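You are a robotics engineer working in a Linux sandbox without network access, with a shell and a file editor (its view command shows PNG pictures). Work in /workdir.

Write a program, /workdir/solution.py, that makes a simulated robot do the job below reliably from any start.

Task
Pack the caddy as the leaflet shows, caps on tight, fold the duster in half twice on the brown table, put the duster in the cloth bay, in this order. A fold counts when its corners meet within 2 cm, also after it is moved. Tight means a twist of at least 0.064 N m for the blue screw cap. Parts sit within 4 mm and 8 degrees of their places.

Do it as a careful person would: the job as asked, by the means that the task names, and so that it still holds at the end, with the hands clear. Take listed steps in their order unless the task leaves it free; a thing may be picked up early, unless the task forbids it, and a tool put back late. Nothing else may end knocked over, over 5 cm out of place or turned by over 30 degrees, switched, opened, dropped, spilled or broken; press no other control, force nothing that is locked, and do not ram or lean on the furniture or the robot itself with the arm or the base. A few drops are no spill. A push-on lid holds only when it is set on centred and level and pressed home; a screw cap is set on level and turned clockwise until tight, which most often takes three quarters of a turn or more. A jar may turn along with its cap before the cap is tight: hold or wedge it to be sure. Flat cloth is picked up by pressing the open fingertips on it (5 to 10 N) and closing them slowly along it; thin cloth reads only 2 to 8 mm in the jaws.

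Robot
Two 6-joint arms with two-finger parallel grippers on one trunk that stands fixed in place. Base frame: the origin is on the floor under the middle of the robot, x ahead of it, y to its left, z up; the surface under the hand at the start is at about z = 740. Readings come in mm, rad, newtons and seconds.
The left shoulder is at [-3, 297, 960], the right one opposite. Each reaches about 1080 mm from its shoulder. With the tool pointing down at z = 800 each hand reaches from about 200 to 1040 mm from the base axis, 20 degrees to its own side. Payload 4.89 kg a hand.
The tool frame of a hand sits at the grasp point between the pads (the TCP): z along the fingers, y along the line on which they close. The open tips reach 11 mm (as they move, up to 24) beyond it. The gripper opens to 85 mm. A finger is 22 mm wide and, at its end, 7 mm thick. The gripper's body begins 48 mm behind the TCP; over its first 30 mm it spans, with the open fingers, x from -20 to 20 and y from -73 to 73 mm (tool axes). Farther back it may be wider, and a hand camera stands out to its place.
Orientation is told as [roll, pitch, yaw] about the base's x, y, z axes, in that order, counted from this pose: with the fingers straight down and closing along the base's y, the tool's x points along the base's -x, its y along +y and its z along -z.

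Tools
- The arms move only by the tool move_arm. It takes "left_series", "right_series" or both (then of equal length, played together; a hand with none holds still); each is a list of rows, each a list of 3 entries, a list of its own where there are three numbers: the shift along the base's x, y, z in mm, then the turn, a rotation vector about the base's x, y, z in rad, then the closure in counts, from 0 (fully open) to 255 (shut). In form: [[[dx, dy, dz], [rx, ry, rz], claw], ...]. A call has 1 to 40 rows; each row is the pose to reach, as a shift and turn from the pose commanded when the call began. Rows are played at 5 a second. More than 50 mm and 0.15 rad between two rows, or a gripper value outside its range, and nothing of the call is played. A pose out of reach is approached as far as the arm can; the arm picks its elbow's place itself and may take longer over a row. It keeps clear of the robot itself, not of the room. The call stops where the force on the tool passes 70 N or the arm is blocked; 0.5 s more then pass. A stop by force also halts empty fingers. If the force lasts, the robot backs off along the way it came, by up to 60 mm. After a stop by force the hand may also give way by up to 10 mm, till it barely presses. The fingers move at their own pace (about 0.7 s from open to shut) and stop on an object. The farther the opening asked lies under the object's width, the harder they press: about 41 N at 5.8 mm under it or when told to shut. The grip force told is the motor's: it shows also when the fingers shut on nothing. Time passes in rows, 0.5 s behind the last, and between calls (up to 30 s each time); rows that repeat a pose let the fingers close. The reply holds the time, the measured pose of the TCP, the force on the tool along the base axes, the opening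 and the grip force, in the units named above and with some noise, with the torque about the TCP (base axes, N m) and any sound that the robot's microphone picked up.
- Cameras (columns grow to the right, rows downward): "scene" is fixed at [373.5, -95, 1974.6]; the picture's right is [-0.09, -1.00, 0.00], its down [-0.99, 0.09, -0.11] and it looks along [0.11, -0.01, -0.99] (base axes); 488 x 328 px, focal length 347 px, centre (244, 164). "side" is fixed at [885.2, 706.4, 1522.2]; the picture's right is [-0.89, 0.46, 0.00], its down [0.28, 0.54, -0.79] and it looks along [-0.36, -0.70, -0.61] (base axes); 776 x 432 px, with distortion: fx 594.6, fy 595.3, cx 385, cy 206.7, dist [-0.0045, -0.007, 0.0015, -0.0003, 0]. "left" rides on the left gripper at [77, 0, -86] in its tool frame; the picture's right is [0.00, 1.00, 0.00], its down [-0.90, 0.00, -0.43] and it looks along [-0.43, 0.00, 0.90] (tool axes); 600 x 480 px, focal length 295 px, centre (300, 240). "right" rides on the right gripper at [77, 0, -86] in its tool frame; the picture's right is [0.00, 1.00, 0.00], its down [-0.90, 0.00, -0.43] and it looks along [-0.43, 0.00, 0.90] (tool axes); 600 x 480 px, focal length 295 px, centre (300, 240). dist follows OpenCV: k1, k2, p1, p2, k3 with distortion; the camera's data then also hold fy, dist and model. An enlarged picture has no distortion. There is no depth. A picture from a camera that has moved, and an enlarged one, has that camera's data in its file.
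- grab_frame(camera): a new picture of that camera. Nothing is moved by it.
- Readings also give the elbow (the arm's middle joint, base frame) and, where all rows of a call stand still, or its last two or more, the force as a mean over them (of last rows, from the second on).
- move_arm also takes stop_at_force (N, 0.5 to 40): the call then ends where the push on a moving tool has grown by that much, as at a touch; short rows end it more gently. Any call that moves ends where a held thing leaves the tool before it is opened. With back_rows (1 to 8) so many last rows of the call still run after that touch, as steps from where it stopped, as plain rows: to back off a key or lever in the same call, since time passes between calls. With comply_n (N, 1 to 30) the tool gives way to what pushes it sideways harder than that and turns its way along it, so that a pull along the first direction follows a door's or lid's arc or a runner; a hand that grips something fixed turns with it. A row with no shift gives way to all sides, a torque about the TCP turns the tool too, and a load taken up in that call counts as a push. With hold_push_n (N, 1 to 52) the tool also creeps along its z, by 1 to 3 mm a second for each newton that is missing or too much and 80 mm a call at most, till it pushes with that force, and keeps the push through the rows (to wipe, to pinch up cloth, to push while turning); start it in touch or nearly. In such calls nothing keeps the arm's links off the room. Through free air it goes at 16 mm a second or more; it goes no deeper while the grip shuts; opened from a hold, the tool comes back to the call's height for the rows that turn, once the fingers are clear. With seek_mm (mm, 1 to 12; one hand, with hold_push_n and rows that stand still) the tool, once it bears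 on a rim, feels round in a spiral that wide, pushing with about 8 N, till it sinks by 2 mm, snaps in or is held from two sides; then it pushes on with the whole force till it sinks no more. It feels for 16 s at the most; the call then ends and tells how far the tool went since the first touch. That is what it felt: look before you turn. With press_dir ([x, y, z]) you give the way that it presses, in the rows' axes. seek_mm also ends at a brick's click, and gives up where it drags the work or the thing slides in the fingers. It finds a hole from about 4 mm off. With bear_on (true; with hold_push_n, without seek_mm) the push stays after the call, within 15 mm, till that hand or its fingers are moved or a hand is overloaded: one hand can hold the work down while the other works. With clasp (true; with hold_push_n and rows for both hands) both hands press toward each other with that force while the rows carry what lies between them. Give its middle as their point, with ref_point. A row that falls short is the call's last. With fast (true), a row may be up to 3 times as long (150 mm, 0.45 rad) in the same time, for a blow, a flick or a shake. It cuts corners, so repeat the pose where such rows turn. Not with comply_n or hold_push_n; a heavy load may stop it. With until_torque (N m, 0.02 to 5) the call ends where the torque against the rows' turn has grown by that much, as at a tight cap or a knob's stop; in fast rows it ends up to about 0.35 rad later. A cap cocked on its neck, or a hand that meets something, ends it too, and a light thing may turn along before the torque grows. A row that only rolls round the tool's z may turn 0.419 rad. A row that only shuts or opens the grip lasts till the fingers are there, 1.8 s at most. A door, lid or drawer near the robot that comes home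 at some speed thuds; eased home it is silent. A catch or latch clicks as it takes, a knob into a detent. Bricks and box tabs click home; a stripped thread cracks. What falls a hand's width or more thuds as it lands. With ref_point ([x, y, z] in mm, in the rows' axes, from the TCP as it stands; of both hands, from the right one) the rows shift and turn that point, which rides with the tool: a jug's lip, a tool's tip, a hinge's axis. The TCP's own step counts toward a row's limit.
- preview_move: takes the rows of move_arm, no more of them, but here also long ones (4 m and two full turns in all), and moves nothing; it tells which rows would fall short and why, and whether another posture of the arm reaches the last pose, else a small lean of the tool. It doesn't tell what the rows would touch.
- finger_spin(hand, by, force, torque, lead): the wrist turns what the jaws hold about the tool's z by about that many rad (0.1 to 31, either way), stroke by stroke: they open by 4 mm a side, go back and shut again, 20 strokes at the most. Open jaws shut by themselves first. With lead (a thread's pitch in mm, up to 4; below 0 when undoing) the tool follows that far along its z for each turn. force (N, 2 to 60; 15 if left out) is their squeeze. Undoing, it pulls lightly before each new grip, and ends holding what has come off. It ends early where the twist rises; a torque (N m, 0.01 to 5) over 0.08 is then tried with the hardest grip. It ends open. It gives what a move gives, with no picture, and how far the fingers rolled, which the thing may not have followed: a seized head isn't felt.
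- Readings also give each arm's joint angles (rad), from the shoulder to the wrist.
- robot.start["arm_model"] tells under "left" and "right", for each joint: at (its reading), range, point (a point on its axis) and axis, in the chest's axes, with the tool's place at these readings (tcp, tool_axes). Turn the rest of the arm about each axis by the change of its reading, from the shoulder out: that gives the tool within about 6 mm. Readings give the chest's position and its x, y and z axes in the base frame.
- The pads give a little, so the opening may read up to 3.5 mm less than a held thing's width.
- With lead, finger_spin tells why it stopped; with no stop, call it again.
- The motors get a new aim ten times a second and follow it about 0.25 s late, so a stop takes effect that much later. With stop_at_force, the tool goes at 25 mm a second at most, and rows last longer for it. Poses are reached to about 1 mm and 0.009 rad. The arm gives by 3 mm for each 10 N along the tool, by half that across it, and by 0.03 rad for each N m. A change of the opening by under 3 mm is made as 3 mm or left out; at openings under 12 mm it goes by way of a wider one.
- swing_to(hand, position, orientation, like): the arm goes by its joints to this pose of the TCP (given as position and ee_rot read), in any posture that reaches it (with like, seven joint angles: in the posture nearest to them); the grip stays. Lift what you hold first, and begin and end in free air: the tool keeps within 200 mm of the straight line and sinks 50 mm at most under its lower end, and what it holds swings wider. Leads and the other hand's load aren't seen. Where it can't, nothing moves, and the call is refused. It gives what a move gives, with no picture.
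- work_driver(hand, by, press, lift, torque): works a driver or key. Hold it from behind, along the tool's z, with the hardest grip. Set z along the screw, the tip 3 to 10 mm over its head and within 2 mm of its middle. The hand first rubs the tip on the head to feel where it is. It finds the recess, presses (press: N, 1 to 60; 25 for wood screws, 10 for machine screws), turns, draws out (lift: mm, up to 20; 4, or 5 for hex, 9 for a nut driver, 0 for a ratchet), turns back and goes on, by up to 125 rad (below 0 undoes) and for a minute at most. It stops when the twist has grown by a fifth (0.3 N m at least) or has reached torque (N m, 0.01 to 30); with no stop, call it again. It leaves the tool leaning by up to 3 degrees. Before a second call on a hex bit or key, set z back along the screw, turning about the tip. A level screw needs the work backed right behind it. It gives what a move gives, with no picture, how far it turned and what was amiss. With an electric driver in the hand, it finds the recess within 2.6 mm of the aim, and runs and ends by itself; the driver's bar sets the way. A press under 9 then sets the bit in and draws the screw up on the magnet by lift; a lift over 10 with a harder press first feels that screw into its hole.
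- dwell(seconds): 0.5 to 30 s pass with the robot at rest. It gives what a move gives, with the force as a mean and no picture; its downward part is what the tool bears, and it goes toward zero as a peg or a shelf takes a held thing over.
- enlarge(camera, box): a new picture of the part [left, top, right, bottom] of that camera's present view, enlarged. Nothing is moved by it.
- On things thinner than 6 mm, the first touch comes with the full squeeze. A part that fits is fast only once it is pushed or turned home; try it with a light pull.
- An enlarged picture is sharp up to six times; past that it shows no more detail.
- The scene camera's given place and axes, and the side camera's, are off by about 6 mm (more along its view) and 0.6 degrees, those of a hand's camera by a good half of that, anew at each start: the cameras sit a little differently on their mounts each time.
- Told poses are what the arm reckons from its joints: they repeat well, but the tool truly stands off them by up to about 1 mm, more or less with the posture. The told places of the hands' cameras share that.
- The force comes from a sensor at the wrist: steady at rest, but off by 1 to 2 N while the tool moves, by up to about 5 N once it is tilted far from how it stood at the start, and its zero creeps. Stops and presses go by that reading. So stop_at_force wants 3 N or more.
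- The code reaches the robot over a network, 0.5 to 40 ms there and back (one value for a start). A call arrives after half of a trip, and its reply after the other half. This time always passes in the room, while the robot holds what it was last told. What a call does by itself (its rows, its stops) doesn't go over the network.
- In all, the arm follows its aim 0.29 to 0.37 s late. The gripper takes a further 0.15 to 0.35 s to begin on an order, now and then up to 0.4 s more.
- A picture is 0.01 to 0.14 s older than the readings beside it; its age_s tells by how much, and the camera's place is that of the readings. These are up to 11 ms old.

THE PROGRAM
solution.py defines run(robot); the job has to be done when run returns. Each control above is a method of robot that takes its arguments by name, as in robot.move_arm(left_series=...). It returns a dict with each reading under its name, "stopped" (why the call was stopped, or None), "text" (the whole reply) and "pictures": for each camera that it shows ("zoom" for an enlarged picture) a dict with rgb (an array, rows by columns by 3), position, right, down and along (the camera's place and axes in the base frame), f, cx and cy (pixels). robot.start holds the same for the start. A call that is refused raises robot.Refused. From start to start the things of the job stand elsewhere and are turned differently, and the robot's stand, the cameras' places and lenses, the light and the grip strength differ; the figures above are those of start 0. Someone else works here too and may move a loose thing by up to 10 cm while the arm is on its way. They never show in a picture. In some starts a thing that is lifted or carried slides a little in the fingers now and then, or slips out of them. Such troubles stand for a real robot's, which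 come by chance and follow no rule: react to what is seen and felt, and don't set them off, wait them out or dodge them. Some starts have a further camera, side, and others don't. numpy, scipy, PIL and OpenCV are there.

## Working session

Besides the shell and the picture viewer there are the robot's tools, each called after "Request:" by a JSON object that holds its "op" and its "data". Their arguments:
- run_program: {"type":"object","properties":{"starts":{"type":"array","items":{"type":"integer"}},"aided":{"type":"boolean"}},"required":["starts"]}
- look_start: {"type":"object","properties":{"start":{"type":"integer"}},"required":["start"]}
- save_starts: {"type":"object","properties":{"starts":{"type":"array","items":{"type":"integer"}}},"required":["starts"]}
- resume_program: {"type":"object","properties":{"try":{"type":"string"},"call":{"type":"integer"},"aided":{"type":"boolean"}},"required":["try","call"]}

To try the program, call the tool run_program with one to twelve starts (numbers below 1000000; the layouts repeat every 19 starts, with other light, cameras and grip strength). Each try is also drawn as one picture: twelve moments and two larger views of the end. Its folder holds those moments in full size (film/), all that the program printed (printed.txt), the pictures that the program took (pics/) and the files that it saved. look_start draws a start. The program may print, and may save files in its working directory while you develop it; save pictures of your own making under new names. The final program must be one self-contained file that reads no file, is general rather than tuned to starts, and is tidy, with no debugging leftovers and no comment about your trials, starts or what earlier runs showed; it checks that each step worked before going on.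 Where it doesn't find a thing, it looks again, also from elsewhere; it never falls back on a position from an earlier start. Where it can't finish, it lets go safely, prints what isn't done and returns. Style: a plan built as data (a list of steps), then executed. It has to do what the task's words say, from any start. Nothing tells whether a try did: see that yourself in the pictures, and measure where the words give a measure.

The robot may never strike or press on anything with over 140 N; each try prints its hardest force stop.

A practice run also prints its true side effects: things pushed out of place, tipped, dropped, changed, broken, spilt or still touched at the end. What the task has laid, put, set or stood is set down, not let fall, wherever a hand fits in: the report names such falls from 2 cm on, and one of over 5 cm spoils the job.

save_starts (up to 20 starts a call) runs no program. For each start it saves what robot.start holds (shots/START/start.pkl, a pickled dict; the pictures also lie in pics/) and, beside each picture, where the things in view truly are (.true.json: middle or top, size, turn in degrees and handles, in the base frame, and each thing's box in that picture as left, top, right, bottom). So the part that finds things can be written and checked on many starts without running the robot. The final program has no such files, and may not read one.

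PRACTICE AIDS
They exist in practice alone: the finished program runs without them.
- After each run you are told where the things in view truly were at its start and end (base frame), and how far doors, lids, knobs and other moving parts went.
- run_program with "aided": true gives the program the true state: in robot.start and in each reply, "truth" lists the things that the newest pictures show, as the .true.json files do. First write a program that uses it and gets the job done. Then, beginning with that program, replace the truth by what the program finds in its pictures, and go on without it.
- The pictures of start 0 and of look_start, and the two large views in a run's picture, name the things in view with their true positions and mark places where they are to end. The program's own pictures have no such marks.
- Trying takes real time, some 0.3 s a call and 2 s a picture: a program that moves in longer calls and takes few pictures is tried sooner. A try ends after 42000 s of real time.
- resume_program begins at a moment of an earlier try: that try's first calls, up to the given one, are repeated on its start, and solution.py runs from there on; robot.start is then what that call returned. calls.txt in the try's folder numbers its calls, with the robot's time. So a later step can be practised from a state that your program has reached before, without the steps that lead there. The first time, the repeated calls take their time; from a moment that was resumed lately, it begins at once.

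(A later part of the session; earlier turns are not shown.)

```bash
cd /workdir && cat src/20_shapes.py src/30_vision.py
```

```text
# -------------------------------------------------------------------------------------- shapes

class Lathe:
    """A round part. Its outline lists (height, radius, colour of the band that begins there, sharp edge)."""

    def __init__(self, *outline):
        rows = [(0.0, 0.0, outline[0][2], False), *outline, (outline[-1][0], 0.0, None, False)]
        self.z, self.r = (np.array([row[i] for row in rows], float) for i in (0, 1))
        self.colours, self.sharp = [row[2] for row in rows[:-1]], [row[3] for row in rows]
        self.dz, self.dr = np.diff(self.z), np.diff(self.r)
        self.height, self.radius = self.z[-1], self.r.max()
        self.skin = self._skin()
        heights = np.linspace(0, self.height, int(self.height / 8) + 2)
        self.rings = np.vstack([circle(EZ * z, self.radius_at(np.clip(z, 0.1, self.height - 0.1)), 10)[0] for z in heights])

    def _skin(self):
        """Points spread over the coloured surface, with their normals, areas and colours."""
        points, normals, areas, colours = [], [], [], []
        for i, colour in enumerate(self.colours):
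            length = math.hypot(self.dz[i], self.dr[i])
            if colour is None or length < 2.5:
                continue
            rings = max(1, round(length / 11))
            for t in (np.arange(rings) + 0.5) / rings:
                radius = self.r[i] + t * self.dr[i]
                count = max(6, round(radius * 0.7))
                ring, _ = circle(np.zeros(3), 1.0, count)
                points.append(ring * max(radius - 3, radius / 2) + EZ * (self.z[i] + t * self.dz[i]))
                normals.append((ring * self.dz[i] - EZ * self.dr[i]) / length)
                areas += [radius * length / rings / count] * count
                colours += [colour] * count
        return np.vstack(points), np.vstack(normals), np.array(areas), np.array(colours)

    def radius_at(self, z):
        return np.interp(z, self.z + np.arange(len(self.z)) * 1e-6, self.r, left=-1.0, right=-1.0)

    def distance(self, points):
        """Signed distance of points (in the part's frame) from its surface."""
        rho, z = np.hypot(points[..., 0], points[..., 1]), points[..., 2]
        result = np.maximum(rho - self.radius, np.maximum(-z, z - self.height))
        near = result < 60
        rho, z, nearest = rho[near], z[near], np.inf
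        for z0, r0, dz, dr in zip(self.z, self.r, self.dz, self.dr):
            t = np.clip(((z - z0) * dz + (rho - r0) * dr) / (dz * dz + dr * dr), 0, 1)
            nearest = np.minimum(nearest, np.hypot(z - z0 - t * dz, rho - r0 - t * dr))
        result[near] = np.where(rho < self.radius_at(z), -nearest, nearest)
        return result

    def hides(self, points, eye, margin):
        """Which points lie behind the part (grown by margin) as seen from eye."""
        ray = eye - points
        closest = ((EZ * self.height / 2 - points) * unit(ray)).sum(axis=1)
        span = math.hypot(self.height / 2, self.radius) + 2
        start, end = np.maximum(closest - span, 1.0), np.maximum(closest + span, 1.0)
        steps = start[:, None] + (end - start)[:, None] * np.linspace(0, 1, 48) ** 1.3
        probe = points[:, None] + unit(ray)[:, None] * steps[..., None]
        radius = self.radius_at(probe[..., 2])
        return ((radius > 0) & (np.hypot(probe[..., 0], probe[..., 1]) < radius + margin)).any(axis=1)

    def contour(self, eye):
        """Points and tangents of the edges that show from eye."""
        rho, azimuth = max(math.hypot(eye[0], eye[1]), 1e-6), math.atan2(eye[1], eye[0])
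        curves = []
        for i in np.flatnonzero(self.dz > 2):
            cosine = (self.r[i] + self.dr[i] / self.dz[i] * (eye[2] - self.z[i])) / rho
            for sign in (-1, 1) if abs(cosine) < 1 else ():
                a = azimuth + sign * math.acos(cosine)
                ends = [(self.r[j] * math.cos(a), self.r[j] * math.sin(a), self.z[j]) for j in (i, i + 1)]
                curves.append(line(*ends, max(2, int(self.dz[i] / 2))))
        for i in range(1, len(self.z) - 1):
            points, tangents = circle(EZ * self.z[i], self.r[i], int(np.clip(self.r[i] * 3, 20, 64)))
            outward = points[:, :2] @ eye[:2] / self.r[i] - self.r[i]
            below, above = (self.dz[j] * outward - self.dr[j] * (eye[2] - self.z[i]) > 0 for j in (i - 1, i))
            keep = (below | above) if self.sharp[i] else (below ^ above)
            curves.append((points[keep], tangents[keep]))
        points, tangents = stack(curves)
        keep = ~self.hides(points, eye, -0.4)
        return points[keep], tangents[keep]


class Squeezed:
    """A round part that the jaws have pressed to a share of its width along its y."""

    def __init__(self, shape, share):
        self.shape, self.scale = shape, np.array([1.0, share, 1.0])

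    def contour(self, eye):
        points, tangents = self.shape.contour(eye / self.scale)
        return points * self.scale, tangents * self.scale


class Caddy:
    """The caddy in its own frame: origin on the table under its middle, y toward the cloth bay."""
    HALF_X, HALF_Y, DIVIDE_Y = 105.0, 180.0, -26.0
    BAY_Z, DECK_Z, RIM_Z, SOCKET_Z = 6.0, 24.0, 34.0, 52.0
    WALL = 4.0
    BAY = np.array([0.0, 77.0, BAY_Z])
    #         name: (x, y, radius, height of the mouth, height of the floor)
    SEATS = {
        "far right": (68.0, -140.0, 16.6, DECK_Z, 6.0),
        "middle right": (0.0, -140.0, 25.6, DECK_Z, 6.0),
        "middle left": (0.0, -68.0, 19.6, DECK_Z, 6.0),
        "near right": (-68.0, -140.0, 23.1, DECK_Z, 6.0),
        "near left": (-68.0, -68.0, 19.6, DECK_Z, 6.0),
        "right socket": (70.0, -92.0, 7.5, SOCKET_Z, 6.0),
        "left socket": (70.0, -48.0, 7.5, SOCKET_Z, 6.0),
    }
    SOCKET_RADIUS = 11.5
    BARE_DECK = np.array([-34.0, -46.0, DECK_Z])  # a spot between the pockets
    TOP = np.array([(x, y, 24.0) for x in np.linspace(-97, 97, 11) for y in np.linspace(-172, 172, 17)])

    def contour(self, eye):
        x, y, d = self.HALF_X, self.HALF_Y, self.DIVIDE_Y
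        curves = [circle(np.array([sx, sy, mouth]), r, int(2 * r + 12)) for sx, sy, r, mouth, _ in self.SEATS.values()]
        curves.append(line((-x, -y, self.DECK_Z), (x, -y, self.DECK_Z), 36))
        curves += [line((s, -y, self.DECK_Z), (s, d - 12, self.DECK_Z), 24) for s in (-x, x)]
        points, tangents = stack(curves)
        keep = ~self.hides(points + EZ, eye, 0.5) | (points[:, 2] > self.RIM_Z)
        return points[keep], tangents[keep]

    def hides(self, points, eye, margin):
        ray = unit(eye - points)
        probe = points[:, None] + ray[:, None] * np.arange(1.0, 70.0, 2.0)[:, None]
        return (self.distance(probe) < margin).any(axis=1)

    def floor(self, points):
        """Height of what lies under points: the table, the deck or the floor of the bay."""
        inside = (np.abs(points[..., 0]) < self.HALF_X) & (np.abs(points[..., 1]) < self.HALF_Y)
        return inside * np.where(points[..., 1] < self.DIVIDE_Y, self.DECK_Z, self.BAY_Z)

    def distance(self, points):
        x, y, d, t = self.HALF_X, self.HALF_Y, self.DIVIDE_Y, self.WALL
        boxes = [((-x, -y, 0), (x, d, self.DECK_Z)), ((-x, d, 0), (x, y, self.BAY_Z)),
                 ((-x, d, 0), (x, d + t, self.RIM_Z)), ((-x, y - t, 0), (x, y, self.RIM_Z)),
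                 ((-x, d, 0), (t - x, y, self.RIM_Z)), ((x - t, d, 0), (x, y, self.RIM_Z))]
        nearest = np.min([box_distance(points, *box) for box in boxes], axis=0)
        for sx, sy, _, mouth, _ in self.SEATS.values():
            if mouth > self.DECK_Z:
                side = np.hypot(points[..., 0] - sx, points[..., 1] - sy) - self.SOCKET_RADIUS
                nearest = np.minimum(nearest, np.maximum(side, points[..., 2] - mouth))
        return nearest


CADDY = Caddy()


@dataclass
class Part:
    """A loose part: its shape, how it is gripped, and where it is now (pose of its foot, if known)."""
    shape: Lathe
    grip_at: float        # height on the part at which the pads bear
    toe: float            # the fingers stay this far above its foot
    squeeze: float        # the jaws are told to close this far under its width
    give: float = 2.0     # the opening may read this far under its width
    stands: bool = True   # how it waits on the table: standing or lying
    hollow: bool = False  # it is open at its foot, and has much the same outline either way up
    pose: Pose = None
    packed: bool = False  # it stands in the caddy, or sits on something that does

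    @property
    def width(self):
        return 2 * float(self.shape.radius_at(self.grip_at))

    def reversed(self, pose):
        """A pose with the part's two ends swapped."""
        return pose @ Pose(EZ * self.shape.height, DOWN)


def make_parts():
    """The parts in the order in which they are searched for: tall ones first, as they hide others."""
    def brush(handle, bristles, spread):
        return Lathe((0, 5.8, handle, 0), (1.7, 7, handle, 0), (92, 7, "grey", 1), (114, 7, bristles, 1),
                     (140, spread, None, 0))

    can = Lathe((0, 20.5, "red", 0), (2.5, 22.5, "red", 0), (82, 22.5, None, 1), (84, 21.5, "grey", 0),
                (84, 19.6, "grey", 0), (88, 19.2, "grey", 1), (94, 12.8, "grey", 0), (98, 5, None, 0), (106, 5, "grey", 1))
    blower = Lathe((0, 18.3, "orange", 0), (1, 19, "orange", 0), (20, 19, "orange", 0), (33, 24.8, "orange", 0),
                   (45.5, 27, "orange", 0), (58, 25, "orange", 0), (70, 17, "orange", 0), (78.5, 6.5, None, 0),
                   (78.5, 4.5, None, 1), (112, 1.8, None, 0))
    tube = Lathe((0, 15.3, "green", 0), (0.7, 16, "green", 0), (66, 16, None, 1), (66, 13.8, "green", 0),
                 (74, 13.8, None, 1), (74, 12, None, 0), (77, 12, "grey", 0))
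    jar = Lathe((0, 23.7, "amber", 0), (1.3, 25, "amber", 0), (36.5, 25.1, None, 1), (48, 25, "slate", 1))
    bottle = Lathe((0, 18, "pale", 0), (1, 19, "pale", 0), (60, 19, "grey", 1), (64, 18.7, "grey", 0), (71, 14.7, "grey", 0),
                   (75.5, 7.3, "grey", 0), (82, 7.3, "grey", 0), (85, 3, None, 0), (89.5, 3, None, 0))
    return {
        "spray can": Part(can, 64, 30, 8),
        "dust blower": Part(blower, 46, 26, 12, give=13),
        "swab tube": Part(tube, 48, 26, 8),
        "polish jar": Part(jar, 37, 22, 8),
        "dropper bottle": Part(bottle, 46, 26, 8, give=5),
        "red cap": Part(Lathe((0, 22, "red", 0), (28.5, 22, "red", 0), (31, 21, "red", 1)), 18, 4, 8, give=6, hollow=True),
        "green cap": Part(Lathe((0, 17, "green", 0), (14, 17, "green", 0), (16, 16.2, "green", 1)), 10, 2.5, 8, hollow=True),
        "blue brush": Part(brush("blue", None, 10.5), 68, 52, 8, stands=False),
        "black brush": Part(brush("black", "black", 7.7), 68, 52, 8, stands=False),
        "blue cap": Part(Lathe((0, 12.2, "blue", 0), (17.5, 12.3, "blue", 0), (21, 11, "blue", 1)), 12, 3, 8, hollow=True),
    }


# -------------------------------------------------------------------------------------- vision

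#          name: (hue range in degrees, saturation range, brightness range)
COLOURS = {
    "red": ((-25, 13), (0.36, 1.0), (0.10, 1.0)),
    "orange": ((12, 33), (0.68, 1.0), (0.12, 1.0)),
    "amber": ((26, 68), (0.55, 1.0), (0.08, 1.0)),
    "yellow": ((36, 70), (0.36, 1.0), (0.15, 1.0)),
    "green": ((85, 152), (0.20, 1.0), (0.08, 1.0)),
    "teal": ((162, 200), (0.25, 1.0), (0.08, 1.0)),
    "blue": ((204, 275), (0.20, 1.0), (0.08, 1.0)),
    "brown": ((10, 38), (0.22, 0.66), (0.12, 1.0)),
    "pale": ((-60, 300), (0.0, 0.40), (0.22, 1.0)),
    "grey": ((-60, 300), (0.0, 0.26), (0.30, 1.0)),
    "slate": ((-60, 300), (0.0, 0.34), (0.0, 0.64)),
    "black": ((-60, 300), (0.0, 0.62), (0.0, 0.55)),
}
MOUNT_ARM = 300.0  # a mount's turn is kept as the shift that it makes at this distance


class Camera:
    """A camera's place and lens; mount corrects its told place (shift and turn, own axes)."""

    def __init__(self, picture, told, mount, hand, opening):
        self.height, self.width = picture["rgb"].shape[:2]
        self.focal = np.array([picture["f"], picture.get("fy", picture["f"])], float)
        self.centre = np.array([picture["cx"], picture["cy"]], float)
        self.told, self.hand, self.opening = told, hand, opening
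        self.remount(mount)

    def remount(self, mount):
        self.camera = self.told @ Pose(mount[:3], turn(mount[3:] / MOUNT_ARM))
        self.eye = self.camera.p

    def project(self, points):
        local = self.camera.into(points)
        return self.centre + self.focal * local[..., :2] / np.maximum(local[..., 2:], 1.0)

    def on_level(self, pixels, z):
        """Where the rays of pixels meet the level z."""
        flat = (np.asarray(pixels, float) - self.centre) / self.focal
        rays = np.concatenate([flat, np.ones(flat.shape[:-1] + (1,))], axis=-1) @ self.camera.R.T
        return self.eye + rays * (z - self.eye[2]) / np.minimum(rays[..., 2:], -1e-3)

    def sees(self, points, others=()):
        """Which points are in the picture and hidden neither by the gripper nor by other things."""
        pixels = self.project(points)
        seen = ((pixels > 3) & (pixels < (self.width - 3, self.height - 3))).all(axis=-1)
        if self.hand is not None:
            eye, ends = self.hand.into(self.eye), self.hand.into(points)
            for low, high in gripper_boxes(self.opening):
                with np.errstate(divide="ignore", invalid="ignore"):
                    a, b = (low - eye) / (ends - eye), (high - eye) / (ends - eye)
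                enter, leave = np.minimum(a, b).max(axis=-1), np.maximum(a, b).min(axis=-1)
                seen &= ~((enter < leave) & (enter < 1) & (leave > 0))
        for shape, pose in others:
            seen &= ~shape.hides(pose.into(points), pose.into(self.eye), 1.0)
        return seen


class View(Camera):
    """A picture with its camera."""

    def __init__(self, picture, mount=np.zeros(6), hand=None, opening=None):
        axes = Rotation.from_matrix(np.array([picture["right"], picture["down"], picture["along"]], float).T).as_matrix()
        super().__init__(picture, Pose(np.array(picture["position"], float), axes), mount, hand, opening)
        self.rgb = np.ascontiguousarray(picture["rgb"], np.uint8)
        self.tones = cv2.GaussianBlur(np.sqrt(self.rgb.astype(np.float32) + 10), (0, 0), 1.0)
        self.hsv = cv2.cvtColor(cv2.GaussianBlur(self.rgb.astype(np.float32) / 255, (0, 0), 0.8), cv2.COLOR_RGB2HSV)
        self.masks = {}

    def mask(self, colour):
        if colour not in self.masks:
            values = ((self.hsv[..., 0] + 60) % 360 - 60, self.hsv[..., 1], self.hsv[..., 2])
            self.masks[colour] = np.all([(v >= a) & (v <= b) for v, (a, b) in zip(values, COLOURS[colour])], axis=0)
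            if colour == "black":  # only what is narrow, and darker than what lies on both sides of it
                size = int(self.focal[0] * 32 / max(self.eye[2] - TABLE_Z - 20, 110)) | 1
                self.masks[colour] &= values[2] < 0.75 * cv2.morphologyEx(values[2], cv2.MORPH_CLOSE, np.ones((size, size)))
        return self.masks[colour]

    def pixels(self):
        return np.stack(np.meshgrid(np.arange(self.width), np.arange(self.height)), axis=-1) + 0.5

    def shows(self, colour, points):
        u, v = np.moveaxis(self.project(points), -1, 0)
        return self.mask(colour)[np.clip(v, 0, self.height - 1).astype(int), np.clip(u, 0, self.width - 1).astype(int)]


def finger_reach(opening):
    """How far the fingertips stand beyond the TCP."""
    return math.sqrt(57.15 ** 2 - (opening / 2 - 5.5) ** 2) - 32.8


def gripper_boxes(opening):
    """Boxes in the tool frame that cover what the hand's camera sees of its own gripper."""
    h, t = opening / 2, finger_reach(opening)
    half = [((-12.5, h - 1, t - 42), (12.5, h + 14, t + 1.5)), ((-19, h - 3, -110), (19, h + 32, t - 37)),
            ((-21, 0, -110), (21, 75, -51))]
    mirrored = [((low[0], -high[1], low[2]), (high[0], -low[1], high[2])) for low, high in half]
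    return [(np.array(low, float), np.array(high, float)) for low, high in half + mirrored]


class Edges:
    """The edge strength in a picture across a predicted contour, and how the contour moves with a pose."""
    STEP = 0.5

    def __init__(self, view, points, tangents, twists, pivot, reach_px):
        self.pixels = view.project(points)
        along = unit(view.project(points + 0.1 * tangents) - self.pixels)
        self.normals = np.c_[along[:, 1], -along[:, 0]]
        moved = points + 0.01 * (twists[:, None, :3] + np.cross(twists[:, None, 3:], points - pivot))
        self.gain = ((view.project(moved) - self.pixels) * self.normals).sum(axis=-1).T / 0.01
        offsets = np.arange(-math.ceil(reach_px) - 2, math.ceil(reach_px) + 2.01, self.STEP)
        tones = 0
        for side in (-1.5, 0.0, 1.5):
            at = (self.pixels + side * along - 0.5)[:, None] + offsets[:, None] * self.normals[:, None]
            tones = tones + cv2.remap(view.tones, at.astype(np.float32), None, cv2.INTER_LINEAR,
                                      borderMode=cv2.BORDER_REPLICATE) / 3
        self.strength = np.linalg.norm(tones[:, 2:] - tones[:, :-2], axis=2)
        self.offsets = offsets[1:-1]

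    def votes(self, moves):
        """For each trial move of the pose, how much of the contour then lies on edges."""
        index = np.rint((moves @ self.gain.T - self.offsets[0]) / self.STEP).astype(int)
        wide = cv2.dilate(np.minimum(self.strength, 0.7).astype(np.float32), np.ones((1, 5), np.uint8))
        return wide[np.arange(len(wide)), np.clip(index, 0, len(self.offsets) - 1)].sum(axis=1)

    def nearest(self, reach_px):
        """Offset in pixels of the likeliest edge at each point, and whether there is one."""
        s, rows = self.strength, np.arange(len(self.strength))
        peaks = np.where((s[:, 1:-1] >= s[:, :-2]) & (s[:, 1:-1] >= s[:, 2:]), s[:, 1:-1], 0)
        i = np.argmax(peaks * np.exp(-0.5 * (self.offsets[1:-1] / reach_px * 1.3) ** 2), axis=1) + 1
        a, b, c = s[rows, i - 1], s[rows, i], s[rows, i + 1]
        fraction = np.clip(0.5 * (a - c) / np.minimum(a - 2 * b + c, -1e-6), -1, 1)
        return self.offsets[i] + self.STEP * fraction, peaks[rows, i - 1] > 0.14


def robust_step(gain, offsets, scale_px, prior_weight, prior_offset):
    """Least squares that gives little weight to stray edges."""
    step = np.zeros(gain.shape[1])
    for scale in (3 * scale_px, 2 * scale_px, scale_px, scale_px, scale_px):
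        weight = 1 / (1 + ((offsets - gain @ step) / scale) ** 2) ** 2
        normal = (gain.T * weight) @ gain + np.diag(prior_weight)
        step = np.linalg.solve(normal, (gain.T * weight) @ offsets - prior_weight * prior_offset)
    return step


def slide(direction, span, doubt=None):
    """A freedom of a fit: shift along a direction, searched over +-span."""
    return np.r_[direction, 0, 0, 0], span, doubt or max(span, 3.0)


def tip(axis, span_deg, doubt_deg=None):
    """A freedom of a fit: turn about an axis through the pivot, searched over +-span_deg."""
    return np.r_[0, 0, 0, np.radians(axis)], span_deg, doubt_deg or max(span_deg, 2.0)


def visible_contour(view, shape, pose, others):
    points, tangents = shape.contour(pose.into(view.eye))
    points, tangents = pose.out(points), tangents @ pose.R.T
    seen = view.sees(points, others)
    return points[seen], tangents[seen]


def fit(views, shape, pose, freedoms, others=(), pivot=None):
    """Fit a shape's contour to pictures. Gives the pose and the share of the contour that lies on edges."""
    twists, spans, doubts = (np.array(column, float) for column in zip(*freedoms))
    pivot_local = np.zeros(3) if pivot is None else pose.into(pivot)
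    total, quality = np.zeros(len(twists)), 0.0
    for reach_px in (None, None, 4.0, 2.5, 2.0):
        centre, edges = pose.out(pivot_local), []
        for view in views:
            points, tangents = visible_contour(view, shape, pose, others)
            if len(points) >= 8:
                px_per_mm = view.focal[0] / max(view.camera.into(centre)[2], 30.0)
                reach = reach_px or min(4 + 1.2 * norm(spans) * px_per_mm, 160)
                edges.append(Edges(view, points, tangents, twists, centre, reach))
        if not edges:
            return pose, 0.0
        gain = np.vstack([e.gain for e in edges])
        if reach_px is None:
            halves = np.minimum(spans * np.abs(gain).mean(axis=0) / 1.2, 24 if (spans > 0).sum() < 3 else 9)
            ticks = [np.linspace(-s, s, 2 * math.ceil(h) + 1) if h > 0 else [0.0] for s, h in zip(spans, halves)]
            moves = np.array(list(itertools.product(*ticks)))
            nearness = 1 - 0.03 * ((moves / np.maximum(spans, 1e-6)) ** 2).sum(axis=1)
            step = moves[np.argmax(sum(e.votes(moves) for e in edges) * nearness)]
            spans = spans * 0.3
        else:
            offsets, found = (np.concatenate(column) for column in zip(*(e.nearest(reach_px) for e in edges)))
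            step = robust_step(gain[found], offsets[found], reach_px / 2, 4 / doubts ** 2, total)
            quality = float(np.mean(found & (np.abs(offsets - gain @ step) < 1.5)))
            total += step
        twist = step @ twists
        pose = pose.turned(turn(twist[3:]), centre).shifted(twist[:3])
    return pose, quality


def colour_match(views, shape, feet, R, others=None, spill=0.7):
    """How well a part with its foot at each of these places agrees with the colours, and how much of it shows.

    Without others, the test is the quick one: fewer points, and only the part's middle has to be in sight.
    """
    points, normals, areas, colours = (column[::3] if others is None else column for column in shape.skin)
    points, normals = feet[:, None] + points @ R.T, normals @ R.T
    hit, seen, beyond, rim = np.zeros((4, *points.shape[:2]))
    whole = np.full(len(feet), 1e-6)
    for view in views:
        cosine = (unit(view.eye - points) * normals).sum(axis=-1)
        if others is None:
            in_sight = view.sees(points.mean(axis=1))[:, None]
        else:
            in_sight = view.sees(points.reshape(-1, 3), others).reshape(cosine.shape)
        facing, grazing = np.maximum(cosine, 0) * areas, (np.abs(cosine) < 0.4) * in_sight
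        seen += facing * in_sight
        rim += grazing
        whole = np.maximum(whole, facing.sum(axis=1))
        for colour in set(colours):
            band = colours == colour
            hit[:, band] += (facing * in_sight)[:, band] * view.shows(colour, points[:, band])
            beyond[:, band] += grazing[:, band] * view.shows(colour, points[:, band] + 9 * normals[band])
    # Each colour has to show for itself, however small its band, and has to end at the part's outline.
    bands = [(hit[:, colours == c].sum(axis=1), seen[:, colours == c].sum(axis=1) + 1e-6) for c in set(colours)]
    score = np.exp(sum(np.log(0.04 + 0.96 * h / s) * np.sqrt(s) for h, s in bands) / sum(np.sqrt(s) for _, s in bands))
    return score * (1 - spill * (beyond.sum(axis=1) / (rim.sum(axis=1) + 1)) ** 2), seen.sum(axis=1) / whole


def overlap(view, shape, pose):
    """How well the outline of a convex part of one colour covers that colour in a picture, from 0 to 1."""
    rims = np.vstack([circle(EZ * z, r, 36)[0] for z, r in zip(shape.z, shape.r)])
    hull = cv2.convexHull(view.project(pose.out(rims)).astype(np.int32))
    inside = cv2.fillConvexPoly(np.zeros((view.height, view.width), np.uint8), hull, 1)
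    coloured = view.mask(shape.colours[0]) & (cv2.dilate(inside, np.ones((61, 61), np.uint8)) > 0)
    return (coloured & (inside > 0)).sum() / max((coloured | (inside > 0)).sum(), 1)


def hollowness(view, shape, pose):
    """How much darker the inside of a standing part's top looks than its rim."""
    rings = np.array([circle(EZ * shape.height, share * shape.radius, 24)[0] for share in (0.88, 0.68, 0.55)])
    pixels = (view.project(pose.out(rings)) - 0.5).astype(np.float32)
    rim, *inside = cv2.remap(np.ascontiguousarray(view.hsv[..., 2]), pixels, None, cv2.INTER_LINEAR)
    return 1 - float(np.percentile(np.mean(inside, axis=0) / (rim + 1e-3), 30))


def edge_matches(view, shape, pose):
    """Points of a fitted shape (own frame), the pixels of their edges, and the edges' normals."""
    points, tangents = visible_contour(view, shape, pose, ())
    edges = Edges(view, points, tangents, np.zeros((1, 6)), pose.p, 3)
    offsets, found = edges.nearest(2.5)
    pixels = edges.pixels + offsets[:, None] * edges.normals
    return pose.into(points)[found], pixels[found], edges.normals[found]


def calibrate(matches, caddy, deck_z=None):
    """Solve for the camera's mount and the caddy's pose from the caddy's edges as matched in several views."""
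    def caddy_at(x):
        return Pose(caddy.p + x[6:9], turn(EZ * x[9] / MOUNT_ARM) @ caddy.R)

    def residuals(x):
        pose, result = caddy_at(x), [0.3 * x[:6]]
        for view, points, pixels, normals in matches:
            view.remount(x[:6])
            result.append(((view.project(pose.out(points)) - pixels) * normals).sum(axis=1))
        if deck_z is not None:
            result.append(np.full(200, 3 * (pose.p[2] + CADDY.DECK_Z - deck_z)))
        return np.concatenate(result)

    x = least_squares(residuals, np.zeros(10)).x
    solution = least_squares(residuals, x, loss="soft_l1", f_scale=0.5)
    return solution.x[:6], caddy_at(solution.x), float(np.median(np.abs(solution.fun)))
```

```bash
cd /workdir && cat src/50_station.py src/90_plan.py
```

```text
# ------------------------------------------------------------------------- what is where, and room

WALL_GAP = 8.0          # between the table's right edge and the wall
LEAFLET_SLOPE = 0.35    # the leaflet stands behind the caddy and leans back by this much
LEAFLET_HEIGHT = 270.0
REST_HEIGHT = 19.0      # axis of a brush on the brush rest
REST_MIDDLE = 55.0      # from a brush's end to the middle between the rest's two cradles
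SURE, LIKELY = 0.5, 0.3 # scores of a part that is found
ROOMY = 10.0            # clearance beyond this is worth nothing more
#                    point looked at (caddy frame), distance, yaw, lean
CALIBRATION_VIEWS = [((0, -60, 24), 290, 0, 0), ((0, -60, 24), 240, -150, 10), ((0, -100, 24), 230, -90, -25),
                     ((0, -60, 24), 220, 0, -20), ((0, -100, 24), 230, 90, 30), ((-60, 100, 24), 350, 0, 0)]
SURVEY_VIEWS = [((-150, -70, 0), 380, 0, 5), ((-150, 190, 0), 380, 0, 5), ((-150, -60, 0), 360, -90, -10),
                ((-40, -60, 0), 400, 0, 10), ((-100, 330, 0), 420, 0, 0), ((-200, 60, 0), 330, 60, 15)]
CADDY_VIEWS = [((0, -20, 24), 400, 0, 10), ((0, 40, 24), 400, 60, 15)]


class Station:
    """Both hands, and what is known of the table and the things on it."""

    def __init__(self, robot):
        self.robot = robot
        self.left, self.right = Hand(robot, "left"), Hand(robot, "right")
        self.parts = make_parts()
        self.caddy = None
        self.table = None               # a frame on the table, where the caddy first stood
        self.wall = -CADDY.HALF_Y - 60  # the wall's y in that frame, until it is measured
        self.front, self.far_end = -CADDY.HALF_X - 230, 600.0  # the table's front and left edges, likewise
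        self.back = CADDY.HALF_X + 4    # the leaflet's foot is at least this far back

    @property
    def table_z(self):
        return self.table.p[2]

    def things(self, but=()):
        return [(p.shape, p.pose) for name, p in self.parts.items() if p.pose is not None and name not in but]

    def screens(self, pose, *but):
        """The things that may hide something at a pose."""
        return [(s, p) for s, p in self.things(but) + [(CADDY, self.caddy)] if norm((p.p - pose.p)[:2]) < 260]

    def on_table(self, points, margin):
        u, v, _ = np.moveaxis(self.table.into(points), -1, 0)
        return (u > self.front + margin) & (v > self.wall + WALL_GAP + margin) & (v < self.far_end - margin)

    def on_floor(self, points):
        """The places on the table or the caddy that lie under points."""
        return points * (1, 1, 0) + np.multiply.outer(self.table_z + CADDY.floor(self.caddy.into(points)), EZ)

    def room_distance(self, points):
        """Distance of points from the wall and from the space that the leaflet may take."""
        u, v, h = np.moveaxis(self.table.into(points), -1, 0)
        face = (self.back + LEAFLET_SLOPE * np.minimum(h, LEAFLET_HEIGHT) - u) * 0.94
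        return np.minimum(v - self.wall, np.maximum(face, np.maximum(h - LEAFLET_HEIGHT, v - 350)))

    def distance(self, points, but=()):
        nearest = np.minimum(self.room_distance(points), CADDY.distance(self.caddy.into(points)))
        for shape, pose in self.things(but):
            nearest = np.minimum(nearest, shape.distance(pose.into(points)))
        return nearest

    def clearance(self, hand, poses, opening, but=(), load=None):
        """Free room round the hand, its arm and its load (points in the tool frame) at each pose."""
        p, R = np.array([x.p for x in poses]), np.array([x.R for x in poses])

        def placed(points):
            return p[:, None] + np.einsum("nij,kj->nki", R, points)

        fingers = finger_points(opening) if load is None else np.vstack([finger_points(opening), load])
        balls = gripper_balls(opening)
        centres = placed(balls[:, :3])
        body = np.minimum(self.distance(centres, but), centres[..., 2] - self.table_z) - balls[:, 3]
        arm, _, easy = hand.posture(p, R)
        arm = np.minimum(self.distance(arm, but), arm[..., 2] - self.table_z - 80) - ARM_RADIUS
        tips = self.distance(placed(fingers), but) + 2
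        return np.where(easy, np.minimum(np.minimum(tips.min(axis=1), body.min(axis=1)), arm.min(axis=1)), -99.0)

    def route(self, hand, start, goal, opening, load=None, least_rise=0.0):
        """Corners of a way from start to goal: up, across at the least height that is free, and down."""
        other, away = self.left if hand is self.right else self.right, self.table.R[:, 1]

        def room_at(poses):
            return np.minimum(self.clearance(hand, poses, opening, load=load), hand.gap_to(other, poses, opening) - 10)

        ends = min(room_at([start, goal]).min(), 14.0)
        low, high = sorted((start.p[2], goal.p[2]))
        levels = [(high + least_rise + rise, rise) for rise in (0, 25, 50, 80, 120, 160)]
        levels += [(z, 400 + high - z) for z in np.arange(high - 50, max(low + least_rise, self.table_z + 170), -50)]
        best, best_room = None, -np.inf
        for (z, _), aside in sorted(itertools.product(levels, (0, 50, 110, 180)), key=lambda way: way[0][1] + way[1]):
            up, over = (x.raised(z - x.p[2]) for x in (start, goal))
            corners = [up, up.shifted(away * aside), over.shifted(away * aside), over, goal]
            across = [x for a, b in zip(corners[:3], corners[1:4]) for x in hand.path(a, b, 20.0)]
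            from_end = np.min([[norm(x.p - e.p) + 150 * norm(rotvec(x.R @ e.R.T)) for x in across] for e in (up, over)], axis=0)
            room = (room_at(across) - np.minimum(14.0, ends - 1 + from_end / 10)).min()
            if room > best_room:
                best, best_room = corners, room
            if room >= 0:
                break
        if best_room < -9:
            raise Failed("no free way for the hand")
        return [b for a, b in zip([start] + best, best) if norm(a.p - b.p) + 100 * norm(a.R - b.R) > 0.5] or [goal]

    def travel(self, goal, opening=None, hand=None, rest=2):
        """Take an empty hand to a pose."""
        hand = hand or self.right
        stopped = hand.go(*self.route(hand, hand.pose, goal, max(hand.opening, opening or 0)), opening=opening, rest=rest, step=45)
        if stopped:
            raise Failed(f"the {hand.name} hand did not get there: {stopped}")

    def viewpoint(self, target, distance, yaw, lean):
        """A pose of the right hand, clear of the room, whose camera has the target above the fingers."""
        R = self.table.R @ tool_axes(yaw, lean)
        eye = target - distance * R @ CAMERA_ON_HAND.R @ unit([0, -0.17, 1])
        pose = Pose(eye - R @ CAMERA_ON_HAND.p, R)
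        pose = pose.raised(max(0.0, self.table_z + 175 - pose.p[2]))
        shifts = sorted(itertools.product((0, -40, -80, -130, 50), range(0, 150, 20), (0, 30, 60)), key=norm)
        poses = [pose.shifted(self.table.R @ s) for s in shifts]
        room = self.clearance(self.right, poses, 85.0)
        return poses[int(np.argmax(np.minimum(room, 15)))]

    def look_from(self, target, distance, yaw, lean):
        self.travel(self.viewpoint(self.table.out(target), distance, yaw, lean), opening=85)
        return self.right.look()

    # ---- the caddy and the table

    def spot_caddy(self, pictures):
        """The caddy's rough pose from the first picture that shows all of it."""
        for picture in pictures:
            view = View(picture)
            count, labels, stats, _ = cv2.connectedComponentsWithStats(view.mask("teal").astype(np.uint8))
            for label in 1 + np.argsort(-stats[1:, cv2.CC_STAT_AREA])[:3]:
                mask = cv2.morphologyEx((labels == label).astype(np.uint8), cv2.MORPH_OPEN, np.ones((3, 3), np.uint8))
                pixels = np.argwhere(mask)[:, ::-1] + 0.5
                if len(pixels) < 200:
                    continue
                middle, size, angle = cv2.minAreaRect(view.on_level(pixels, TABLE_Z + 20)[:, :2].astype(np.float32))
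                if abs(max(size) - 2 * CADDY.HALF_Y - 8) < 30 and abs(min(size) - 2 * CADDY.HALF_X - 8) < 35:
                    yaw = (angle + (90 if size[0] > size[1] else 0) + 90) % 180 - 90
                    return Pose(np.array([*middle, TABLE_Z]), turn(EZ * math.radians(yaw)))
        return None

    def park_left(self):
        hand = self.left
        high = max(hand.pose.p[2], TABLE_Z + 330)
        hand.go(hand.pose.raised(high - hand.pose.p[2]), Pose(np.array([420.0, 520.0, high]), DOWN), opening=85, step=45)

    def find_caddy(self):
        pictures = self.robot.start["pictures"]
        self.caddy = self.spot_caddy([pictures[c] for c in ("scene", "right", "side", "left") if c in pictures])
        self.park_left()
        for x, y in ((400, -380), (520, -300), (420, -150)):
            if self.caddy is None:
                self.right.go(Pose(np.array([x, y, TABLE_Z + 380]), DOWN), rest=2)
                self.caddy = self.spot_caddy([self.robot.grab_frame(camera=c)["pictures"][c] for c in ("right", "scene")])
        if self.caddy is None:
            raise Failed("the caddy was not found")
        self.table = self.caddy

    def calibrate_camera(self):
        """Measure the caddy's pose and the right camera's true mount, from several sides and one touch."""
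        hand, sightings, span = self.right, [], 28
        deck = [(x, y, CADDY.DECK_Z) for x in (-CADDY.HALF_X, CADDY.HALF_X) for y in (-CADDY.HALF_Y, CADDY.DIVIDE_Y)]
        for target, *where in CALIBRATION_VIEWS:
            self.travel(self.viewpoint(self.caddy.out(target), *where), opening=85, rest=4)
            view = hand.look_at(self.caddy.out(deck), span)
            middle = self.caddy.out(np.mean(deck, axis=0))
            pose, _ = fit([view], CADDY, self.caddy, [slide(EX, span), slide(EY, span), tip(EZ, span / 7)], pivot=middle)
            pose, quality = fit([view], CADDY, pose, [slide(EX, 3), slide(EY, 3), slide(EZ, 6), tip(EZ, 0, 2),
                                                     tip(EX, 0, 1), tip(EY, 0, 1)], pivot=middle)
            if quality > 0.45:
                sightings.append((view, *edge_matches(view, CADDY, pose)))
                hand.mount, self.caddy, _ = calibrate(sightings, self.caddy)
                self.table, span = self.caddy, 14
        if len(sightings) < 3:
            raise Failed("the caddy could not be measured")
        spot = self.caddy @ Pose(CADDY.BARE_DECK + EZ * (finger_reach(0) + 7), DOWN)
        self.travel(spot.raised(40), opening=0, rest=0)
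        hand.go(spot, step=20)
        touched = hand.creep(-14 * EZ, 1.0, 3.5)
        deck_z = hand.pose.p[2] - finger_reach(0) if touched else None
        hand.go(spot.raised(60))
        hand.mount, self.caddy, misfit = calibrate(sightings, self.caddy, deck_z)
        self.table = self.caddy
        if misfit > 1.0:
            raise Failed("the views of the caddy disagree")

    def follow_caddy(self, pose):
        """Take a new pose of the caddy, and of what stands in it."""
        for part in self.parts.values():
            if part.packed:
                part.pose = pose @ self.caddy.inverse() @ part.pose
        self.caddy = pose

    def caddy_in_place(self, view, others):
        """Whether the caddy's floor shows in a picture where it should."""
        points = self.caddy.out(CADDY.TOP)
        seen = view.sees(points, others)
        return seen.sum() < 10 or view.shows("teal", points[seen]).mean() > 0.8

    def find_caddy_again(self):
        """Measure the caddy anew from above, after it has been moved."""
        for where in CADDY_VIEWS:
            self.travel(self.viewpoint(self.table.out(where[0]), *where[1:]))
            view, best = self.right.look(), (self.caddy, 0.0)
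            shifts = np.array([(x, y, 0.0) for x in range(-130, 131, 6) for y in range(-130, 131, 6)])
            for angle in (0, -8, 8, -16, 16):
                start = Pose(self.caddy.p, turn(EZ * math.radians(angle)) @ self.caddy.R)
                cover = view.shows("teal", start.out(CADDY.TOP) + shifts[:, None]).mean(axis=1)
                freedoms = [slide(EX, 14), slide(EY, 14), tip(EZ, 5)]
                best = max(best, fit([view], CADDY, start.shifted(shifts[np.argmax(cover)]), freedoms), key=second)
            if best[1] > 0.45:
                return self.follow_caddy(best[0])
        raise Failed("the caddy was not found")

    def table_edge(self, views, us, vs, axis):
        """Where the brown ends in a grid of places, along us (axis 0) or vs (axis 1)."""
        points = self.table.out(np.stack(np.broadcast_arrays(us[:, None], vs, 0.0), axis=-1))
        votes = sum((view.sees(points) & ~view.shows("yellow", points)) * (view.shows("brown", points) - 0.3) for view in views)
        return (us, vs)[axis][np.argmax(np.cumsum(votes.sum(axis=1 - axis)))]

    def measure_table(self, views):
        """Find the table's front edge and its right edge, behind which the wall stands."""
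        self.front = self.table_edge(views, np.arange(-CADDY.HALF_X - 30, -420, -1.0), np.arange(-200.0, 300, 10), 0)
        across = np.arange(-CADDY.HALF_Y - 30, -380, -1.0)
        self.wall = self.table_edge(views, np.arange(self.front + 20, 100, 8), across, 1) - WALL_GAP

    # ---- the parts

    def postures(self, part, standing):
        """The ways a part can rest: (axes, offset of its foot from the spot on the floor under its middle)."""
        if standing:
            return [(np.eye(3), np.zeros(3))]
        shape = part.shape
        heights = [shape.radius] if part.stands else [REST_HEIGHT, part.width / 2 + 1]
        return [(frame_along(heading(a)), EZ * h - heading(a) * shape.height / 2) for a in range(0, 360, 10) for h in heights]

    def refine(self, name, views, pose, span):
        """Fit a resting part near a pose. Gives the pose and a score from its edges and colours."""
        shape, others = self.parts[name].shape, self.screens(pose, name)
        freedoms = [slide(EX, span), slide(EY, span)] + ([] if pose.upward else [tip(EZ, min(span, 6))])
        pose, quality = fit(views, shape, pose, freedoms, others, pivot=pose.out(EZ * shape.height / 2))
        colour, shown = colour_match(views, shape, pose.p[None], pose.R, others)
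        return pose, float(quality * colour[0] * min(1.0, shown[0] / 0.5))

    def search(self, name, views, standing):
        """Look for a part all over the table. Gives the likeliest pose, or None, and its score."""
        part = self.parts[name]
        shape, others = part.shape, self.things([name])
        for view in views if "slate" in shape.colours else ():  # wall, floor and gripper are as dark as the part
            points = view.on_level(view.pixels(), self.table_z)
            view.mask("slate")[~(self.on_table(points, 5) & view.sees(points))] = False
        spots = np.stack(np.broadcast_arrays(np.arange(self.front + 8, CADDY.HALF_X + 10, 4)[:, None],
                                             np.arange(self.wall + 22, self.far_end, 4), 0.0), axis=-1).reshape(-1, 3)
        spots = self.on_floor(self.table.out(spots))
        postures = self.postures(part, standing)
        middles = spots + postures[0][1] + postures[0][0][:, 2] * shape.height / 2
        girth = 0.6 * float(shape.radius_at(shape.height / 2))
        likely = np.any([view.sees(middles) & view.shows(c, middles) for view in views for c in set(shape.skin[3])], axis=0)
        for other, pose in others:
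            likely &= other.distance(pose.into(middles)) > girth
        spots = spots[likely]
        if not len(spots):
            return None, 0.0
        scores = np.array([colour_match(views, shape, spots + offset, R)[0] for R, offset in postures])
        core = np.linspace(girth, shape.height - girth, 7)[:, None] * EZ
        for row, (R, offset) in zip(scores, postures):
            row *= CADDY.distance(self.caddy.into((spots + offset)[:, None] + core @ R.T)).min(axis=1) > girth - 0.5
        heights = np.array([offset[2] for _, offset in postures])
        best = None, 0.0
        for _ in range(12):
            i, j = np.unravel_index(np.argmax(scores), scores.shape)
            if scores[i, j] < max(0.4, best[1]):
                break
            scores[np.ix_(heights == heights[i], np.linalg.norm(spots - spots[j], axis=1) < 14)] = 0
            best = max(best, self.refine(name, views, Pose(spots[j] + postures[i][1], postures[i][0]), 7), key=second)
        return best

    def survey(self):
        """Find the caddy, the wall and all the parts."""
        self.find_caddy()
        self.calibrate_camera()
        views = [self.look_from(*where) for where in SURVEY_VIEWS[:3]]
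        self.measure_table(views)
        for name, part in self.parts.items():
            pose, score = self.search(name, views, part.stands)
            part.pose = pose if score > SURE else None
        for name, part in self.parts.items():
            if part.pose is None:
                self.find_again(name)

    def find_again(self, name):
        """Look for a part from one place after another, also for one that has fallen over."""
        part, views, best = self.parts[name], [], (None, 0.0)
        part.pose = None
        for where in SURVEY_VIEWS:
            views = views[-2:] + [self.look_from(*where)]
            if len(views) > 1:
                best = max(best, *(self.search(name, views, standing) for standing in {part.stands, False}), key=second)
            if best[1] > SURE:
                break
        if best[1] < LIKELY:
            raise Failed(f"the {name} was not found")
        part.pose = best[0]

    def gone(self, view):
        """The loose parts that should show in a picture where they were, and don't."""
        names = []
        for name, part in self.parts.items():
            if part.pose is not None and not part.packed:
                colour, shown = colour_match([view], part.shape, part.pose.p[None], part.pose.R, self.things([name]), spill=0)
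                if shown[0] > 0.6 and colour[0] < 0.35:
                    names.append(name)
        return names


# ---------------------------------------------------------------------------------------- plan

CONTAINERS = {"swab tube": "far right", "polish jar": "middle right", "dust blower": "middle left",
              "spray can": "near right", "dropper bottle": "near left"}

#       what is to be done, the method that does it, its arguments
PLAN = [
    ("find the things", "survey", ()),
    ("make room for the hand", "make_room", (CONTAINERS,)),
    *((f"stand the {name} in its pocket", "seat", (name, seat)) for name, seat in CONTAINERS.items()),
    ("press the green cap on the swab tube", "push_cap", ("green cap", "swab tube", 66.0)),
    ("press the red cap on the spray can", "push_cap", ("red cap", "spray can", 83.0)),
    ("screw the blue cap on the dropper bottle", "screw_cap", ("blue cap", "dropper bottle", 75.0)),
    ("stand the black brush in the right socket", "seat", ("black brush", "right socket")),
    ("stand the blue brush in the left socket", "seat", ("blue brush", "left socket")),
    ("find the duster and the table's end", "measure_table_end", ()),
    ("fold the duster in half", "first_fold", ()),
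    ("turn the duster lengthwise", "turn_strip", ()),
    ("fold the duster in half again", "second_fold", ()),
    ("turn the duster's corners to the table's edge", "turn_square", ()),
    ("lay the duster in the cloth bay", "stow_duster", ()),
    ("see that the duster lies within the bay", "settle_duster", ()),
]
ATTEMPTS = 4


def attempt(worker, method, *arguments):
    """Run a step once. Gives what went wrong, or None."""
    try:
        getattr(worker, method)(*arguments)
    except (Failed, ValueError, worker.robot.Refused) as trouble:
        return trouble
    return None


def run(robot):
    worker = Folder(robot)
    for number, (what, method, arguments) in enumerate(PLAN):
        for _ in range(ATTEMPTS):
            trouble = attempt(worker, method, *arguments)
            if trouble is None:
                break
            print(f"Could not {what}: {trouble}.")
            attempt(worker, "recover")
        else:
            print("Not done: " + "; ".join(step[0] for step in PLAN[number:]) + ".")
            return
    print("The caddy is packed, and the duster lies folded in the cloth bay.")
```

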